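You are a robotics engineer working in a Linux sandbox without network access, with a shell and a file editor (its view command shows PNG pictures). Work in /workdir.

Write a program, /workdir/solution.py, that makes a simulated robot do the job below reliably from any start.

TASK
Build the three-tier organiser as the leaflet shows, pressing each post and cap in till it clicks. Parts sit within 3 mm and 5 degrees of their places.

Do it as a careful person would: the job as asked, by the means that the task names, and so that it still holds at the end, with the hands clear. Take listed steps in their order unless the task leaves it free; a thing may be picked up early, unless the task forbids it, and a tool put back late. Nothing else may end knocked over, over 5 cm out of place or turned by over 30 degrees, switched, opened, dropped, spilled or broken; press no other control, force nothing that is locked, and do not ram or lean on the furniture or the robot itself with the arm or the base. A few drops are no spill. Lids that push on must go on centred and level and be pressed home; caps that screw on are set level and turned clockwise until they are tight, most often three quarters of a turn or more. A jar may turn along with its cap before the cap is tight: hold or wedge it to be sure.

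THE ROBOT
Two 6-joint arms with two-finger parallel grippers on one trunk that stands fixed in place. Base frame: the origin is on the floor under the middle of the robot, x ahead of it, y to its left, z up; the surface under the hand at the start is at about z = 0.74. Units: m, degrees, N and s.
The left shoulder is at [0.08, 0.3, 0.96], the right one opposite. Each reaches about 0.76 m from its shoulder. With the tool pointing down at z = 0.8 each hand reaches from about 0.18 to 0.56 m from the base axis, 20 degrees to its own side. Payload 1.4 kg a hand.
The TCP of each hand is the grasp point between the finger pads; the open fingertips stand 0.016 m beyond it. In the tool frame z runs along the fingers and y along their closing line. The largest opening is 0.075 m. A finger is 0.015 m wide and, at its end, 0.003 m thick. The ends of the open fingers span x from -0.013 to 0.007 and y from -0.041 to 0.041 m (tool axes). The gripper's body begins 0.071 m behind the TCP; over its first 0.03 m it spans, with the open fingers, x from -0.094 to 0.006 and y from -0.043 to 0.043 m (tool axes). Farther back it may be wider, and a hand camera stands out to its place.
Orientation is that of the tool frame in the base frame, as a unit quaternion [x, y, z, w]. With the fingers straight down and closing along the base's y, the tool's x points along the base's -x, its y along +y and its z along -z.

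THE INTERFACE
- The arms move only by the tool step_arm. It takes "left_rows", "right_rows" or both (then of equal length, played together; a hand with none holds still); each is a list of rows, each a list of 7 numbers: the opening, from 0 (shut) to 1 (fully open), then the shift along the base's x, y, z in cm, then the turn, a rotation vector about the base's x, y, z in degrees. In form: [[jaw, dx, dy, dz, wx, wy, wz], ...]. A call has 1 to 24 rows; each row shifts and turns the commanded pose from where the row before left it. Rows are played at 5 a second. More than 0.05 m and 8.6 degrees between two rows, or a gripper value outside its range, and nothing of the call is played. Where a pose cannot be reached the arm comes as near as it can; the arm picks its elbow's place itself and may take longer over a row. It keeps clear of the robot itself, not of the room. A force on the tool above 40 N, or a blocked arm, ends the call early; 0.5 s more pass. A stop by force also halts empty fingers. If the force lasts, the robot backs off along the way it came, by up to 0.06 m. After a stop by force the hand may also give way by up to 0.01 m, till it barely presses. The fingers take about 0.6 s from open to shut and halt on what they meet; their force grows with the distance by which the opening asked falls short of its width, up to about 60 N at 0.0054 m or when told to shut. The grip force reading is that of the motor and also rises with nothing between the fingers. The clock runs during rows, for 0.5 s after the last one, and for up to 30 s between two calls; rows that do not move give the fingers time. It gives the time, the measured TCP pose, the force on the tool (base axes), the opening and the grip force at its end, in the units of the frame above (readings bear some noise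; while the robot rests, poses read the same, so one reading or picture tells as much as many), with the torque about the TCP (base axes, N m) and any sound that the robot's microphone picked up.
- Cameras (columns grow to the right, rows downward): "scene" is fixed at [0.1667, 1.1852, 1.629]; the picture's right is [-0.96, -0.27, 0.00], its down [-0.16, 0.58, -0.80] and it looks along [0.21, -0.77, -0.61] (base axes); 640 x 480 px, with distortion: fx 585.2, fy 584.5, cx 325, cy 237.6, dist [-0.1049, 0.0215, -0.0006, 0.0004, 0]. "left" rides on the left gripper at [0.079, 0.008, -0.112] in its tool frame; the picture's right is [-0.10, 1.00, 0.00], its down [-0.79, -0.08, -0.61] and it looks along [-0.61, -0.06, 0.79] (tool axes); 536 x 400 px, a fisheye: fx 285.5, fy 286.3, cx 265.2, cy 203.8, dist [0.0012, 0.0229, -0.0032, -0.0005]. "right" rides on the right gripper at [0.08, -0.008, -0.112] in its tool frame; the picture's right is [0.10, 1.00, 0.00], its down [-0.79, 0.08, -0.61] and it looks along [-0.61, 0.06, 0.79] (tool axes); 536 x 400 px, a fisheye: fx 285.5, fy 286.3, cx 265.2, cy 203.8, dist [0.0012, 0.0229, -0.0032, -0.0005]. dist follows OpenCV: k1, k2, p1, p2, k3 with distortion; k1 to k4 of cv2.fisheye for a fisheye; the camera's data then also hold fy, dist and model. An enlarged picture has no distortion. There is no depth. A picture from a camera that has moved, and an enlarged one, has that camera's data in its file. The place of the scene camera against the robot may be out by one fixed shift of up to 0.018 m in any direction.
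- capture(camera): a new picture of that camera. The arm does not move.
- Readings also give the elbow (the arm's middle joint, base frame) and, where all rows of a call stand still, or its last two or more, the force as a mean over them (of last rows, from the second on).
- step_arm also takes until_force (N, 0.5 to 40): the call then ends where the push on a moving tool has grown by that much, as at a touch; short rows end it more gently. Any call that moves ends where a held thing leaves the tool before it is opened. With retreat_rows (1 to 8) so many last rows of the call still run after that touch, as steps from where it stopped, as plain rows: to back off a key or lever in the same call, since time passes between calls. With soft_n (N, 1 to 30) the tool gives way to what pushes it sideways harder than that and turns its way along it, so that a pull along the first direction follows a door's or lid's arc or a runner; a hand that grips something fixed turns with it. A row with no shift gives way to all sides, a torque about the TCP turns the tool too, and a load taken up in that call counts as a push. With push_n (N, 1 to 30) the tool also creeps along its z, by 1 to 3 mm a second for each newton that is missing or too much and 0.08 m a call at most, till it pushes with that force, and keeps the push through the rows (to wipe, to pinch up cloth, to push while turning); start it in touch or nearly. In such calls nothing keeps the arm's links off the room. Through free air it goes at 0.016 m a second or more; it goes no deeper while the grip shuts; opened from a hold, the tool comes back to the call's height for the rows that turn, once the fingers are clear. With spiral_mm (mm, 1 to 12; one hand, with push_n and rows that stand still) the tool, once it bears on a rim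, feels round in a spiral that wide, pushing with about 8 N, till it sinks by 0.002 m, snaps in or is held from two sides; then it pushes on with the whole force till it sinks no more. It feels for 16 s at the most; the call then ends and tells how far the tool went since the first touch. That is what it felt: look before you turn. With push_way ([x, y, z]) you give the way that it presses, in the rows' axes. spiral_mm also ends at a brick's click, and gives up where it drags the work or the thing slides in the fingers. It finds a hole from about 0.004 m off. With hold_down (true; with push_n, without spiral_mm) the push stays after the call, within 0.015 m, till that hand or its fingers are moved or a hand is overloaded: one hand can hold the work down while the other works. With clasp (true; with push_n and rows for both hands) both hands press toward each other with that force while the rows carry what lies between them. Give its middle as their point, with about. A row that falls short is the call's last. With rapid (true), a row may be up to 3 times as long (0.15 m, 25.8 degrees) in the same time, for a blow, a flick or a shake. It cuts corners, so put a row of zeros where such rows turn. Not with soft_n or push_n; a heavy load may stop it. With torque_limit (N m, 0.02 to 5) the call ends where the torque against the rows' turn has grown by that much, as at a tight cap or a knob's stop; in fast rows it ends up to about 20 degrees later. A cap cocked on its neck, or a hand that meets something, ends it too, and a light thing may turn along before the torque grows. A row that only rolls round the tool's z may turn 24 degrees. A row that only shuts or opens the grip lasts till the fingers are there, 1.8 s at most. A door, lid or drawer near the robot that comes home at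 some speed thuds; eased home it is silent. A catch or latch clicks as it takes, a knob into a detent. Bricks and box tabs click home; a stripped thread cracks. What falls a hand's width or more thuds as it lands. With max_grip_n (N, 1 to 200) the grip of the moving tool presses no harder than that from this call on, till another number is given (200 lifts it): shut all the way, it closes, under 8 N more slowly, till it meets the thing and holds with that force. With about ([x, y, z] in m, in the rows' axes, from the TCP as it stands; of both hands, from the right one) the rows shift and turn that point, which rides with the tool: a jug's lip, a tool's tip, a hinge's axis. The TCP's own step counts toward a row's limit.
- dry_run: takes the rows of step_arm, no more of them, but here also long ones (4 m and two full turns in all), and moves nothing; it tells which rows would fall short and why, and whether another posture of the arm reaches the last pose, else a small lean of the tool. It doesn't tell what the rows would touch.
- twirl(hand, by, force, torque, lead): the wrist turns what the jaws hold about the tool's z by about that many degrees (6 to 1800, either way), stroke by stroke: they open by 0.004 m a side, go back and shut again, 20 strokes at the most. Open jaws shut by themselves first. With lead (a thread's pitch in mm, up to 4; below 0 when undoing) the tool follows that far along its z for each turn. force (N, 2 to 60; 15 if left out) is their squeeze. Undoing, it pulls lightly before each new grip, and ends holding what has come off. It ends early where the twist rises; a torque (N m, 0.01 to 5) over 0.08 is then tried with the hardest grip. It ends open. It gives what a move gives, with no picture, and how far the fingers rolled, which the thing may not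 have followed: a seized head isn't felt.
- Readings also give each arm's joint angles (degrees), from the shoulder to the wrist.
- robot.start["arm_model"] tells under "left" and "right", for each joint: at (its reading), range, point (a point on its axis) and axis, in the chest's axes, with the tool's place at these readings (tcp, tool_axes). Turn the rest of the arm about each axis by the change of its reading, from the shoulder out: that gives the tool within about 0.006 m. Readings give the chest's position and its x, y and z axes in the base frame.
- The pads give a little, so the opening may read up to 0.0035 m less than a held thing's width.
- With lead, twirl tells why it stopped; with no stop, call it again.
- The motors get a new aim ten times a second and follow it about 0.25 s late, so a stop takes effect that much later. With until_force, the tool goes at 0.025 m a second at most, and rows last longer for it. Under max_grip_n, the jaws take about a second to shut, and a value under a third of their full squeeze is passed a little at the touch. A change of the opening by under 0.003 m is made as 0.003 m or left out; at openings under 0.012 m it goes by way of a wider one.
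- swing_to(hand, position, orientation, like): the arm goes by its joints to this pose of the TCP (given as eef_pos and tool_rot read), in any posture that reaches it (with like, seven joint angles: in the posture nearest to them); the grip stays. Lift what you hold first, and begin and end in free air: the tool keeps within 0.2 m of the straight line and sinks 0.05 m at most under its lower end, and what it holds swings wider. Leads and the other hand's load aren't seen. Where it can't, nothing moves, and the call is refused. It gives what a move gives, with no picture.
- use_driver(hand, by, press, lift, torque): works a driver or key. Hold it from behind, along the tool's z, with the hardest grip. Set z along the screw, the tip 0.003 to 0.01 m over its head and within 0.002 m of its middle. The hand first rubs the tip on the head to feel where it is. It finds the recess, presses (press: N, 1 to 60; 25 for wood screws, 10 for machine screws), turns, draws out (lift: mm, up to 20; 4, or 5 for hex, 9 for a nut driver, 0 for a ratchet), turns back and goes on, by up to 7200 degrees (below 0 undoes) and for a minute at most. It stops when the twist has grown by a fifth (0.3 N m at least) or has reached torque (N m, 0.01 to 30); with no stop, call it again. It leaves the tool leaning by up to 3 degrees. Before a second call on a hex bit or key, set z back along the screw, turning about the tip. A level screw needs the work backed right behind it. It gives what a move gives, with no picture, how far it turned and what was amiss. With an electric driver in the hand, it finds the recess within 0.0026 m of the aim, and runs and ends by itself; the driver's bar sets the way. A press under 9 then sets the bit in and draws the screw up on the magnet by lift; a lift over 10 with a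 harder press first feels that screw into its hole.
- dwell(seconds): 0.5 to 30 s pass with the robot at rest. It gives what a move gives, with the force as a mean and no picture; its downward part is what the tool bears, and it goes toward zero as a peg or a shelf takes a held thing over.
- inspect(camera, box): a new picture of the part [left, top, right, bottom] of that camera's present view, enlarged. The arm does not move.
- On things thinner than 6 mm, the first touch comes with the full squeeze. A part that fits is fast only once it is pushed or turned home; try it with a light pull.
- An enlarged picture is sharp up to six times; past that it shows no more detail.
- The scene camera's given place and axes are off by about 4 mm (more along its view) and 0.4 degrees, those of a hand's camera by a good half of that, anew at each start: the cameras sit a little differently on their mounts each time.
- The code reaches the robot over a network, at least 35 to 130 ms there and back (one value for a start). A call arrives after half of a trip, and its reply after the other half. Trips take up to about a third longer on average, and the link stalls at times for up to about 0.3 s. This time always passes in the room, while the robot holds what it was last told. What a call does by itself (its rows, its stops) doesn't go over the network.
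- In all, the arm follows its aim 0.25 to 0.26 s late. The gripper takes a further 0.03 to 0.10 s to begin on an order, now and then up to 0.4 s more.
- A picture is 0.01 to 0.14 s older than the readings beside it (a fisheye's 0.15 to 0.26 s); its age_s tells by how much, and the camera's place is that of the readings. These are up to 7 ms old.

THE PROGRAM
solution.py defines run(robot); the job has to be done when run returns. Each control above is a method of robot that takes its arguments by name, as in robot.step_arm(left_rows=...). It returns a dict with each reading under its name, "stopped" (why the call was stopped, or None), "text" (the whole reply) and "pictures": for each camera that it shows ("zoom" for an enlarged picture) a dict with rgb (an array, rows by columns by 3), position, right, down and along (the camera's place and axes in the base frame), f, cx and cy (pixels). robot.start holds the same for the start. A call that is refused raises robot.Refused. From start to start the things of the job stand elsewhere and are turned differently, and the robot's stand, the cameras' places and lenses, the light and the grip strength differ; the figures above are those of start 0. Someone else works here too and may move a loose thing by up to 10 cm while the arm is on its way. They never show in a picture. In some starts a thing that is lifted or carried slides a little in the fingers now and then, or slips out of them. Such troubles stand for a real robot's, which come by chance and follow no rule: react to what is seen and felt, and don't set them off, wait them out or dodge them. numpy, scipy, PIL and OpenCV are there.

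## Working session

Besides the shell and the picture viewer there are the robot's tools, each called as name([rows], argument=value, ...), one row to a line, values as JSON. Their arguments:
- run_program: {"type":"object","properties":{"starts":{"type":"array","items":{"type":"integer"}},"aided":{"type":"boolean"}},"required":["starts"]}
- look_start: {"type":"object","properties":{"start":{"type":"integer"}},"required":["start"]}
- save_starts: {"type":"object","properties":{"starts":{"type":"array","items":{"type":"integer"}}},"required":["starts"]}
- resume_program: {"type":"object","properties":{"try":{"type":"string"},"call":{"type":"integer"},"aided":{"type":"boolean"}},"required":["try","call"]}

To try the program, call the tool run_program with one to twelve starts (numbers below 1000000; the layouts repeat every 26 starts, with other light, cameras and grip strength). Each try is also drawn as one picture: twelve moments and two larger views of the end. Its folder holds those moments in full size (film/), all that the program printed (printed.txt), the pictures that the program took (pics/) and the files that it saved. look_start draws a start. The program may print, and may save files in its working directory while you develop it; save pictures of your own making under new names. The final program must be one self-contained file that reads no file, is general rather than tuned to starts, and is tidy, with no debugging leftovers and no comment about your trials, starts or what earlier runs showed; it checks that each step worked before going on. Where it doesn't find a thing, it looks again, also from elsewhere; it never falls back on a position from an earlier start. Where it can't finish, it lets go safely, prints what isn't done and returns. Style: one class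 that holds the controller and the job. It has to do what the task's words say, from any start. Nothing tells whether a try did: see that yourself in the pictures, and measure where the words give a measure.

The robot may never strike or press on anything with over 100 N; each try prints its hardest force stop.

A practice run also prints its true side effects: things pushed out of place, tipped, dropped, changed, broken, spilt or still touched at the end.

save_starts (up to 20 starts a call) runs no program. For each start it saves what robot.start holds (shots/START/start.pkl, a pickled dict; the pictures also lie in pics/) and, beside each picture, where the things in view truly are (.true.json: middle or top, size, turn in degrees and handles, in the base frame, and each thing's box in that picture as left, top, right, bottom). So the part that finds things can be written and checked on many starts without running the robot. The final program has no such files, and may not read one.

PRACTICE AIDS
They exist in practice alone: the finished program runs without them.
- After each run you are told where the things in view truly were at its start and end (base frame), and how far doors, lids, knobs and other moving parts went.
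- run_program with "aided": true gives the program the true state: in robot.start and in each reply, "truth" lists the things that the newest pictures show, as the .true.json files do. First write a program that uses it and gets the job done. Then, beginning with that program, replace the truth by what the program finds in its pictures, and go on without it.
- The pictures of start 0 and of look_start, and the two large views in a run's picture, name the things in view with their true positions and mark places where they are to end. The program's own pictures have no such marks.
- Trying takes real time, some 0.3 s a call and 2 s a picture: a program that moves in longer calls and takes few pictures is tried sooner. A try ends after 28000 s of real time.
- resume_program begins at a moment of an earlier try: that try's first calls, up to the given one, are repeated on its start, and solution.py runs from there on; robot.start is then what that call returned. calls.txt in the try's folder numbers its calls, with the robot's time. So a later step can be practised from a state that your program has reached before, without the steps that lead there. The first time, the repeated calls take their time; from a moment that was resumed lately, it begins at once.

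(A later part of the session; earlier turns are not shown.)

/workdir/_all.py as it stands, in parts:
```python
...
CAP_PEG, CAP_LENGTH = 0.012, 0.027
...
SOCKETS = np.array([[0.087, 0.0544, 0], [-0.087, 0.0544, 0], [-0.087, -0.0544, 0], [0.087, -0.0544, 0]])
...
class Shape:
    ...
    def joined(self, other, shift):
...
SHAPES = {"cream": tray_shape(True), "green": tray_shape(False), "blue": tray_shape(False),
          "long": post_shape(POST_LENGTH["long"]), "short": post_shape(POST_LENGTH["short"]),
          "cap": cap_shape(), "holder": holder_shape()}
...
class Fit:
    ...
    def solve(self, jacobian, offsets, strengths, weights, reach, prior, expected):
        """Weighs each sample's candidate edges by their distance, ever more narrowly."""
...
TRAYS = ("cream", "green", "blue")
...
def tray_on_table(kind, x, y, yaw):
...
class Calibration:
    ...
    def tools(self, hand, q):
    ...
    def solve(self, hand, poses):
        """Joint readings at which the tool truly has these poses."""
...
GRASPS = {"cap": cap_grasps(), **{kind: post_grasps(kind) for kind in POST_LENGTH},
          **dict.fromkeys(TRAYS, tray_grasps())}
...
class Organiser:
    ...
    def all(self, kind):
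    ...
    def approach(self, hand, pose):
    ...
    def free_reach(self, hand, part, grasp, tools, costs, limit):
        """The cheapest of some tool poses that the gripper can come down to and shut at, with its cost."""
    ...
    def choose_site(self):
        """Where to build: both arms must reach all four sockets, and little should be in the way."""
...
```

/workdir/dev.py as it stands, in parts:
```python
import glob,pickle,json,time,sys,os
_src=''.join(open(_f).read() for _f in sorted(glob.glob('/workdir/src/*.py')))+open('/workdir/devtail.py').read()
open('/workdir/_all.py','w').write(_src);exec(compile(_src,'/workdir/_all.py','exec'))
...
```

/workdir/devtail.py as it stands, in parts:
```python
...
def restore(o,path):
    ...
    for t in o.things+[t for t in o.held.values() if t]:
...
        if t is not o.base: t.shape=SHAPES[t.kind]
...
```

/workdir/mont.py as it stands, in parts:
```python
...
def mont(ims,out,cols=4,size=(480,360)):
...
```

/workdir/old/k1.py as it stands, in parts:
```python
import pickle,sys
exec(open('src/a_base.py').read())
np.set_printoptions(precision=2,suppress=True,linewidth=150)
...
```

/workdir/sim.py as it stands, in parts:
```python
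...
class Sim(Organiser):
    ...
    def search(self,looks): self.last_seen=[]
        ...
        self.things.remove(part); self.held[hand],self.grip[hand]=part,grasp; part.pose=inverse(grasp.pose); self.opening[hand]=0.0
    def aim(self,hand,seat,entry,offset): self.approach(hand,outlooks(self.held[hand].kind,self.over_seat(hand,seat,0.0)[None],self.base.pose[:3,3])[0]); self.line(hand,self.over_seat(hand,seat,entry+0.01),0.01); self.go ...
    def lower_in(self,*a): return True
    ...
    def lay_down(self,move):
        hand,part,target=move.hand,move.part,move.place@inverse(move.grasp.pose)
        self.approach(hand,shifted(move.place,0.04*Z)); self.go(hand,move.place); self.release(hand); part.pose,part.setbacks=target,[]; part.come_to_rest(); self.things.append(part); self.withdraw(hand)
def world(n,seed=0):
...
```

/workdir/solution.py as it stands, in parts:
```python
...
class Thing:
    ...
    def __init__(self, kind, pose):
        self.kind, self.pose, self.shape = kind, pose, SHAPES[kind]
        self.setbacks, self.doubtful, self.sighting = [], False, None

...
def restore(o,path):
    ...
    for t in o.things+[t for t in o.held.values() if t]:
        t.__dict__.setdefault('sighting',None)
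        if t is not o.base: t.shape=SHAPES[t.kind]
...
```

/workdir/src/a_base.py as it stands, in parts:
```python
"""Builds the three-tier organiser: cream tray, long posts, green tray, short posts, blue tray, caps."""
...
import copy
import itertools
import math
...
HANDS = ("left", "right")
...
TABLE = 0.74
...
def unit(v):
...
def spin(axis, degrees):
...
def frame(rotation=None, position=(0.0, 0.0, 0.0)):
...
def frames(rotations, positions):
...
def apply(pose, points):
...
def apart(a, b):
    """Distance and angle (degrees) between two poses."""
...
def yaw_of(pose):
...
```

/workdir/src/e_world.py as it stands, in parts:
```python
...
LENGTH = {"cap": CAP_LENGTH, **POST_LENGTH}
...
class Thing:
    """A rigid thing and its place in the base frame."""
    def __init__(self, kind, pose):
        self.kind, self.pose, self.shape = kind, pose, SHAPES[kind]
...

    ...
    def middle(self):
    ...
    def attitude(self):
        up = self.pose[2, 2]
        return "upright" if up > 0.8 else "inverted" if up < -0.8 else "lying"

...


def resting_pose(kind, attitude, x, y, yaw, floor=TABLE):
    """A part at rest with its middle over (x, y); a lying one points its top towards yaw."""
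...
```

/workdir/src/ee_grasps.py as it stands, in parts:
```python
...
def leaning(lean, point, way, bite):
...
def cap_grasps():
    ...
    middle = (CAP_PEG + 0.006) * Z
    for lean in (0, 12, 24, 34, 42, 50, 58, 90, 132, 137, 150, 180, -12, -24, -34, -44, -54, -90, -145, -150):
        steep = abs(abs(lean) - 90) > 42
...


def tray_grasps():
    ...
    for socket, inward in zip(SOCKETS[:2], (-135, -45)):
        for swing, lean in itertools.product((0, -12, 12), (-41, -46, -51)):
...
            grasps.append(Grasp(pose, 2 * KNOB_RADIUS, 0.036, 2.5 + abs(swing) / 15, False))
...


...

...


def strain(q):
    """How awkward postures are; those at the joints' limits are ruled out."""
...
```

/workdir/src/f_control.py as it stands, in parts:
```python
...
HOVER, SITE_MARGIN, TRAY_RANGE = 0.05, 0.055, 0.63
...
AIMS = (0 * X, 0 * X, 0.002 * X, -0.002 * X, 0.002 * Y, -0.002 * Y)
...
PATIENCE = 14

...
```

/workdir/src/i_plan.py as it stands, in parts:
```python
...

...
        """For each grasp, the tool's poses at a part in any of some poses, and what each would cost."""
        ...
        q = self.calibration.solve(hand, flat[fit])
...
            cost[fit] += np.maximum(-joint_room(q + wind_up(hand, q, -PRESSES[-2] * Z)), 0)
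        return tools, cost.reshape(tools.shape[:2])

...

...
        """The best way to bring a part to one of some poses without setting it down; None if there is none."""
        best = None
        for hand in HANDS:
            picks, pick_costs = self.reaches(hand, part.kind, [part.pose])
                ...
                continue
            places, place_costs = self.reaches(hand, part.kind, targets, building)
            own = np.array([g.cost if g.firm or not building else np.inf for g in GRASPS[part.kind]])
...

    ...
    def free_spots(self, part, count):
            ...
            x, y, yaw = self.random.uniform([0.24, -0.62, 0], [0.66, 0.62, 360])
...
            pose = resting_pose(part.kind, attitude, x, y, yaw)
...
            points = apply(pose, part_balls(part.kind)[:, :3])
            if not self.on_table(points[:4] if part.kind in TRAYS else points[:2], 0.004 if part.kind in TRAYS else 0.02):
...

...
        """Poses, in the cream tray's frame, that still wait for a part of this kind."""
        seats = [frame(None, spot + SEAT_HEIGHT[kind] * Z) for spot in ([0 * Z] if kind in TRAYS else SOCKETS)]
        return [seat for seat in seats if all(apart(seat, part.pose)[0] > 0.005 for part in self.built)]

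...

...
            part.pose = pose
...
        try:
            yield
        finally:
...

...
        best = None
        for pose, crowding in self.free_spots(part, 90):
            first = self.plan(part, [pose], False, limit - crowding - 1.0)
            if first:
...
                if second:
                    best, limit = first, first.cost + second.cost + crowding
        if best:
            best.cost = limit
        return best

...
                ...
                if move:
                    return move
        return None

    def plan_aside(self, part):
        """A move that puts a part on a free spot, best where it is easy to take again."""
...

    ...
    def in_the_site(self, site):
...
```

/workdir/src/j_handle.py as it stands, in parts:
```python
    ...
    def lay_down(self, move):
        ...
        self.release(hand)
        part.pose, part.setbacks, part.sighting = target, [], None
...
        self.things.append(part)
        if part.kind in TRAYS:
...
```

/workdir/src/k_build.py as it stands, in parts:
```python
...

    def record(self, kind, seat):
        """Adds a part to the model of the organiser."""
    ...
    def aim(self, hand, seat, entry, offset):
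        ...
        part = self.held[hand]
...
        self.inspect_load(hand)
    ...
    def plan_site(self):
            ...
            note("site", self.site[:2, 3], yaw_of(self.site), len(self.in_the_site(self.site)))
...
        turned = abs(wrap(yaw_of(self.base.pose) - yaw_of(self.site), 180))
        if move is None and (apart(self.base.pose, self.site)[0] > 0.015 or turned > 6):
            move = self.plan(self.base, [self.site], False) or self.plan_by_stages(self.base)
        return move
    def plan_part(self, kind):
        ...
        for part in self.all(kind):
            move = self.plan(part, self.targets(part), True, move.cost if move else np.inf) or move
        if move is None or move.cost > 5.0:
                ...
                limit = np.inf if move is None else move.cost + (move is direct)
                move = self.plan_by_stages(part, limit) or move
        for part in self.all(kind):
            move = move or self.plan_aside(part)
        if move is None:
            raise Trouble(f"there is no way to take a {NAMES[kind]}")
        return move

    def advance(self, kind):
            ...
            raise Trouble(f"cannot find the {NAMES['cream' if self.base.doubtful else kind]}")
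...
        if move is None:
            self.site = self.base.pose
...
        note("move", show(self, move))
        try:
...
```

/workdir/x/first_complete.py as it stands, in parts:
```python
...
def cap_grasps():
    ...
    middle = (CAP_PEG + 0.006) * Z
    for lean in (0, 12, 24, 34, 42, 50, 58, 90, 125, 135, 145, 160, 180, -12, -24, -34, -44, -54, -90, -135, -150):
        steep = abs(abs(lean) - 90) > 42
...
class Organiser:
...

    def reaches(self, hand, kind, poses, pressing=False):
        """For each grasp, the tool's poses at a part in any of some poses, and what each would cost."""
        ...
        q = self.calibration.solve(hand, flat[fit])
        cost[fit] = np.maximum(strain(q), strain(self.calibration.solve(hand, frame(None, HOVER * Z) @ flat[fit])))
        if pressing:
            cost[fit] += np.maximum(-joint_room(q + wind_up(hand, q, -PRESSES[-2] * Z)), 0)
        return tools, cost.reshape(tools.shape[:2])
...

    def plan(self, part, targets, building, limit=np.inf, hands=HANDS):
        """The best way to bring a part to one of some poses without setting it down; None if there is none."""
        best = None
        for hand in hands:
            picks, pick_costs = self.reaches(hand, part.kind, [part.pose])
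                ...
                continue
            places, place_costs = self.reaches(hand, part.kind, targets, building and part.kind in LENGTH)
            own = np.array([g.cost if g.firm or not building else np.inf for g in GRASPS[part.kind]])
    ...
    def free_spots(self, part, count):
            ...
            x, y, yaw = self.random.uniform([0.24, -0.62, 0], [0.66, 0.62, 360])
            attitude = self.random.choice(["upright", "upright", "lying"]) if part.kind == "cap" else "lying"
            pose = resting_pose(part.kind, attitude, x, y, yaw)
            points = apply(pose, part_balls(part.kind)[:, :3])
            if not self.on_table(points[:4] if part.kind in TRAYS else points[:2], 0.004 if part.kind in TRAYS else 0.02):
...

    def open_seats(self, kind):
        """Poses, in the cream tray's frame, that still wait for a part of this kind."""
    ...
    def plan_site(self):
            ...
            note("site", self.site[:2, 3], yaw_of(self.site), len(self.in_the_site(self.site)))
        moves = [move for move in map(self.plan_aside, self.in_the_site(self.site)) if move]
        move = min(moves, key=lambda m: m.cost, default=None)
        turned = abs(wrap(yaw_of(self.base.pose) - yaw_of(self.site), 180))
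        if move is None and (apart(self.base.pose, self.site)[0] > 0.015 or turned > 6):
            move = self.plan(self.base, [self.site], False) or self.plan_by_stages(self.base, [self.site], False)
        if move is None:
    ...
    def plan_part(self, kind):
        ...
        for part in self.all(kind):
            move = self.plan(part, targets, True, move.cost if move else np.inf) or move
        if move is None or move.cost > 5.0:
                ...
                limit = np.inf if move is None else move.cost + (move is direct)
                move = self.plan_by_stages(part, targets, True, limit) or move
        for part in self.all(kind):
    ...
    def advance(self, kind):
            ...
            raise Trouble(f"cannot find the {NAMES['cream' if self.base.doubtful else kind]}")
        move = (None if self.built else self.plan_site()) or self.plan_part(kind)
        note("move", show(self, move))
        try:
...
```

```bash
cd /workdir && python3 - <<'E'
def sub(f,a,b):
    s=open(f).read(); assert a in s,(f,a); open(f,'w').write(s.replace(a,b))
def between(f,a,b,new):
    s=open(f).read(); i=s.index(a); j=s.index(b,i) if b else len(s); open(f,'w').write(s[:i]+new+s[j:])
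sub('src/a_base.py','import copy\n','import contextlib\nimport copy\n')
# grasps
sub('src/ee_grasps.py','''itertools.product((0, -12, 12), (-24, -32, -38)):
            pose = frame(spin(Z, inward + swing), socket) @ leaning(lean, 0.012 * Z, X, 0.0055 if swing else 0.007)''','''itertools.product((0, -12, 12), (-41, -46, -51)):
            pose = frame(spin(Z, inward + swing), socket) @ leaning(lean, 0.017 * Z, X, 0.005 if swing else 0.0065)''')
sub('src/ee_grasps.py','(0, 12, 24, 34, 42, 50, 58, 90, 125, 135, 145, 160, 180, -12, -24, -34, -44, -54, -90, -135, -150)','(0, 12, 24, 34, 42, 50, 58, 90, 132, 137, 150, 180, -12, -24, -34, -44, -54, -90, -145, -150)')
sub('src/ee_grasps.py','''def strain(q):''','''def outlooks(kind, tools, middle):
    """For tool poses that hold a part on its seat, those from which the camera sees the seat past the part."""
    closing = tools[:, :3, 1]
    inward = unit(((middle - tools[:, :3, 3]) * closing).sum(1)[:, None] * closing * [1, 1, 0])
    return frames(tools[:, :3, :3], tools[:, :3, 3] + 0.039 * Z + (0.07 * inward if kind in TRAYS else 0.0))


def strain(q):''')
# world
sub('src/e_world.py','''        return "upright" if up > 0.8 else "inverted" if up < -0.8 else "lying"
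''','''        return "upright" if up > 0.8 else "inverted" if up < -0.8 else "lying"

    def come_to_rest(self):
        """Takes the pose that the part falls into when it is let go over the table."""
        heading = self.pose @ frame(spin(Y, -90)) if self.attitude == "lying" else self.pose
        self.pose = resting_pose(self.kind, self.attitude, *self.middle[:2], yaw_of(heading))
''')
sub('src/e_world.py','self.setbacks, self.doubtful, self.sighting = [], False, None','self.setbacks, self.sighting, self.doubtful, self.vetted = [], None, False, False')
# planning
sub('src/i_plan.py','def reaches(self, hand, kind, poses, pressing=False):','def reaches(self, hand, kind, poses, building=False):')
sub('src/i_plan.py','''        cost[fit] = np.maximum(strain(q), strain(self.calibration.solve(hand, frame(None, HOVER * Z) @ flat[fit])))
        if pressing:
''','''        above = outlooks(kind, flat[fit], poses[0][:3, 3]) if building else frame(None, HOVER * Z) @ flat[fit]
        cost[fit] = np.maximum(strain(q), strain(self.calibration.solve(hand, above)))
        if building and kind in LENGTH:
''')
sub('src/i_plan.py','targets, building and part.kind in LENGTH)','targets, building)')
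sub('src/i_plan.py','def plan(self, part, targets, building, limit=np.inf, hands=HANDS):','def plan(self, part, targets, building, limit=np.inf):')
sub('src/i_plan.py','for hand in hands:','for hand in HANDS:')
sub('src/i_plan.py','''            attitude = self.random.choice(["upright", "upright", "lying"]) if part.kind == "cap" else "lying"
            pose = resting_pose(part.kind, attitude, x, y, yaw)
''','''            attitude = self.random.choice([part.attitude, "upright", "lying"]) if part.kind == "cap" else "lying"
            pose = resting_pose(part.kind, attitude, x, y, yaw)
            if part.attitude == "inverted" and attitude != "inverted":
                pose = resting_pose(part.kind, "lying", x, y, yaw) @ TIPPED
''')
between('src/i_plan.py','    def plan_by_stages','    def plan_aside','''    def seats(self, kind):
        """Poses, in the cream tray's frame, that still wait for a part of this kind."""
        seats = [frame(None, spot + SEAT_HEIGHT[kind] * Z) for spot in ([0 * Z] if kind in TRAYS else SOCKETS)]
        return [seat for seat in seats if all(apart(seat, part.pose)[0] > 0.005 for part in self.built)]

    def targets(self, part):
        return [self.site] if part is self.base else [self.site @ seat for seat in self.seats(part.kind)]

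    @contextlib.contextmanager
    def foreseeing(self, part, pose=None, peers=False):
        """Within this, a part has been laid down in some pose, and the organiser is built up to it."""
        things, start = self.things, part.pose
        if part is not self.base:
            tower, order = Thing("cream", self.site), list(SEAT_HEIGHT)
            tower.shape, below = self.base.shape, order[:order.index(part.kind)]
            for kind in below + [part.kind] * peers:
                for seat in self.seats(kind):
                    tower.shape = tower.shape.joined(SHAPES[kind], seat[:3, 3])
            self.things = [tower] + [t for t in things if t is not self.base and t.kind not in below]
        if pose is not None:
            part.pose = pose
            part.come_to_rest()
        try:
            yield
        finally:
            self.things, part.pose = things, start

    def plan_by_stages(self, part, limit=np.inf):
        """The first of two moves that bring a part to its place by way of the table."""
        best = None
        for pose, crowding in self.free_spots(part, 90):
            first = self.plan(part, [pose], False, limit - crowding - 1.0)
            if first:
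                with self.foreseeing(part, pose):
                    second = self.plan(part, self.targets(part), part is not self.base, limit - crowding - first.cost)
                if second:
                    best, limit = first, first.cost + second.cost + crowding
        if best:
            best.cost = limit
        return best

    def plan_rescue(self):
        """A move that fetches a part which the growing organiser would cut off."""
        for part in self.things:
            if part.kind in SEAT_HEIGHT and not part.vetted:
                part.vetted = True
                now = self.plan(part, [part.pose], False)
                with self.foreseeing(part, peers=True):
                    later = now and self.plan(part, [part.pose], False, now.cost + 4.0)
                move = now and not later and (self.plan_by_stages(part) or self.plan_aside(part))
                if move:
                    return move
        return None

''')
sub('src/f_control.py','PATIENCE = 14','TIPPED = frame(None, CAP_LENGTH * Z) @ frame(spin(Y, 12), -0.0005 * X) @ frame(None, -CAP_LENGTH * Z)\nPATIENCE = 14')
f='src/k_build.py'
between(f,'    def open_seats','    def record','')
between(f,'    def outlook','    def aim','')
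sub(f,'self.approach(hand, self.outlook(hand, seat, entry))','self.approach(hand, outlooks(part.kind, self.over_seat(hand, seat, 0.0)[None], self.base.pose[:3, 3])[0])')
sub(f,'open_seats','seats')
sub(f,'''        moves = [move for move in map(self.plan_aside, self.in_the_site(self.site)) if move]
        move = min(moves, key=lambda m: m.cost, default=None)
''','''        parts = sorted(self.in_the_site(self.site), key=lambda p: -self.spacing(p.kind, p.pose, (p,), 0.04))
        move = next(filter(None, (self.plan_by_stages(part, 9.0) or self.plan_aside(part) for part in parts)), None)
''')
sub(f,'self.plan_by_stages(self.base, [self.site], False)','self.plan_by_stages(self.base)')
sub(f,'''        targets = [self.base.pose @ seat for seat in self.seats(kind)]
''','')
sub(f,'self.plan(part, targets, True, move','self.plan(part, self.targets(part), True, move')
sub(f,'self.plan_by_stages(part, targets, True, limit)','self.plan_by_stages(part, limit)')
sub(f,'''        move = (None if self.built else self.plan_site()) or self.plan_part(kind)
''','''        move = None if self.built else self.plan_site()
        if move is None:
            self.site = self.base.pose
            move = self.plan_rescue() or self.plan_part(kind)
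''')
sub(f,'''        if move is None:
            self.site = self.base.pose
        return move
''','''        return move
''')
sub('src/j_handle.py','''        part.pose, part.setbacks, part.sighting = target, [], None
''','''        part.pose, part.setbacks, part.sighting = target, [], None
        part.come_to_rest()
''')
sub('sim.py','self.approach(hand,self.outlook(hand,seat,entry))','self.approach(hand,outlooks(self.held[hand].kind,self.over_seat(hand,seat,0.0)[None],self.base.pose[:3,3])[0])')
sub('sim.py','part.pose,part.setbacks=target,[];','part.pose,part.setbacks=target,[]; part.come_to_rest();')
sub('devtail.py',"t.__dict__.setdefault('sighting',None)","[t.__dict__.setdefault(k,v) for k,v in Thing(t.kind,None).__dict__.items()]")
E
python3 - <<'E'
from dev import *
p=resting_pose('cap','lying',0.4,0,30)@TIPPED; t=Thing('cap',p); print(p[:3,2],(apply(p,[[0.0114,0,0.022],[0.0114,0,0.012],[0.0085,0,0.027]])[:,2]-TABLE)*1000,t.attitude); t.come_to_rest(); print(apart(t.pose,resting_pose('cap','lying',0.4,0,30)))
t=Thing('green',tray_on_table('green',0.4,0.1,33)); t.come_to_rest(); print(t.pose)
E
(timeout 560 python3 sim.py 2 5 6 9 20 4 1) 2>&1 | tail -20
```

```text
[ 0.85  0.49 -0.21] [1.79 3.87 3.59] lying
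(0.0002950073900936201, 0.0)
[[ 0.84 -0.54  0.    0.4 ]
 [ 0.54  0.84  0.    0.1 ]
 [ 0.    0.    1.    0.74]
 [ 0.    0.    0.    1.  ]]
2/0 FAIL there is no way to take a short post 50s n=10 sh4 cr0 LO1 LO1 LO1 LO1 GR1 SH2 SH2 SH2 ['there is no way to take a short post']
5/0 ok 80s n=19 sh3 cr0 LO1 LO1 LO1 LO1 GR0 GR1 SH1 SH3 SH3 SH4 bl5 BL1 CA1 CA1 CA1 ca10 CA3 ['the right arm cannot follow that line', 'the right arm has no free way']
6/0 ok 73s n=19 sh6 ca1 sh3 sh2 cr5 LO1 LO1 LO1 LO1 GR1 SH1 SH1 SH1 SH5 BL1 CA1 CA1 CA1 CA1 
9/0 ok 46s n=19 sh3 cr1 LO1 LO1 LO1 LO1 LO2 GR1 SH1 SH2 SH2 sh6 SH3 bl4 BL1 CA1 CA1 CA1 CA1 ['the right arm has no free way']
20/0 FAIL there is no way to take a short post 145s n=10 cr2 LO1 LO1 LO1 LO1 GR1 SH2 SH3 sh7 SH1 ['there is no way to take a short post']
4/0 ok 38s n=17 cr0 LO1 LO1 LO1 LO1 LO2 GR1 SH2 SH3 SH3 sh6 SH2 BL1 CA1 CA1 CA1 CA1 ['the left arm has no free way']
1/0 ok 89s n=20 sh4 ca1 cr1 LO1 LO1 LO1 LO1 LO1 GR1 SH1 SH2 sh5 SH1 sh7 SH1 BL1 CA1 CA1 CA1 CA1 ['the right arm has no free way']
```

```bash
cd /workdir
cat > ed.py <<'E'
def sub(f,a,b):
    s=open(f).read(); assert a in s,(f,a); open(f,'w').write(s.replace(a,b))
def between(f,a,b,new):
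    s=open(f).read(); i=s.index(a); j=s.index(b,i) if b else len(s); open(f,'w').write(s[:i]+new+s[j:])
E
cat > t25.py <<'E'
from sim import *
for n in (2,20):
    o=world(n); o.site=o.choose_site(); print('site',o.site[:2,3],yaw_of(o.site))
    for part in o.all('short'):
        for mode in ('now','nobase'):
            things=o.things
            if mode=='nobase': o.things=[t for t in things if t is not o.base]
            out=[]
            for hand in HANDS:
                tools,costs=o.reaches(hand,'short',[part.pose])
                ok=[(round(g.cost+o.free_reach(hand,part,g,tools[i],costs[i],np.inf)[1],1),i) for i,g in enumerate(GRASPS['short']) if np.isfinite(costs[i].min())]
                out.append((len(ok),min(ok,default=None)))
            o.things=things
            print(n,part.middle.round(3),round(np.degrees(np.arctan2(part.pose[1,2],part.pose[0,2]))),mode,out)
ims=[cv2.imread(f'pics/f_{n}_0.png')[:,:,::-1] for n in (2,20)]; mont(ims,'pics/a.png',1,(900,510))
E
python3 t25.py
```

```text
site [0.41 0.02] 90.0
2 [ 0.38 -0.04  0.75] 114 now [(68, (np.float64(0.6), 19)), (147, (np.float64(2.2), 49))]
2 [ 0.38 -0.04  0.75] 114 nobase [(68, (np.float64(0.6), 19)), (147, (np.float64(2.2), 49))]
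2 [0.69 0.02 0.75] 58 now [(0, None), (0, None)]
2 [0.69 0.02 0.75] 58 nobase [(0, None), (0, None)]
2 [ 0.35 -0.35  0.75] 113 now [(5, (np.float64(5.7), 4)), (121, (np.float64(1.4), 19))]
2 [ 0.35 -0.35  0.75] 113 nobase [(5, (np.float64(5.7), 4)), (121, (np.float64(1.4), 19))]
2 [ 0.47 -0.44  0.75] -173 now [(0, None), (68, (np.float64(1.2), 20))]
2 [ 0.47 -0.44  0.75] -173 nobase [(0, None), (68, (np.float64(1.2), 20))]
site [ 0.45 -0.01] 90.0
20 [ 0.62 -0.11  0.75] 115 now [(7, (inf, 1)), (44, (np.float64(4.9), 22))]
20 [ 0.62 -0.11  0.75] 115 nobase [(7, (np.float64(4.8), 10)), (44, (np.float64(4.9), 22))]
20 [ 0.39 -0.25  0.75] 160 now [(21, (np.float64(1.8), 7)), (74, (np.float64(1.2), 19))]
20 [ 0.39 -0.25  0.75] 160 nobase [(21, (np.float64(1.8), 7)), (74, (np.float64(1.2), 19))]
20 [ 0.38 -0.4   0.75] -40 now [(0, None), (65, (np.float64(3.2), 109))]
20 [ 0.38 -0.4   0.75] -40 nobase [(0, None), (65, (np.float64(3.2), 109))]
20 [ 0.43 -0.32  0.74] -86 now [(0, None), (83, (inf, 16))]
20 [ 0.43 -0.32  0.74] -86 nobase [(0, None), (83, (inf, 16))]
```

```bash
cd /workdir && ls && wc -l src/*.py
```

```text
_all.py
build.py
dev.py
devtail.py
ed.py
fr.py
fr2.py
fr3.py
fr4.py
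fr5.py
fr6.py
mont.py
notes.txt
nt.sh
old
pics
plot.py
resume.txt
runs
shots
sim.py
solution.py
src
start0
t1.py
t10.py
t11.py
t12.py
t13.py
t14.py
t15.py
t16.py
t17.py
t18.py
t19.py
t2.py
t20.py
t21.py
t22.py
t23.py
t24.py
t25.py
t3.py
t4.py
t5.py
t6.py
t7.py
t8.py
t9.py
top.py
truth.py
x
zooms.pkl
   190 src/a_base.py
   279 src/b_shapes.py
   189 src/c_vision.py
   107 src/d_calib.py
   177 src/e_world.py
    98 src/ee_grasps.py
   210 src/f_control.py
   330 src/g_see.py
    84 src/h_move.py
   200 src/i_plan.py
   126 src/j_handle.py
   221 src/k_build.py
  2211 total
```

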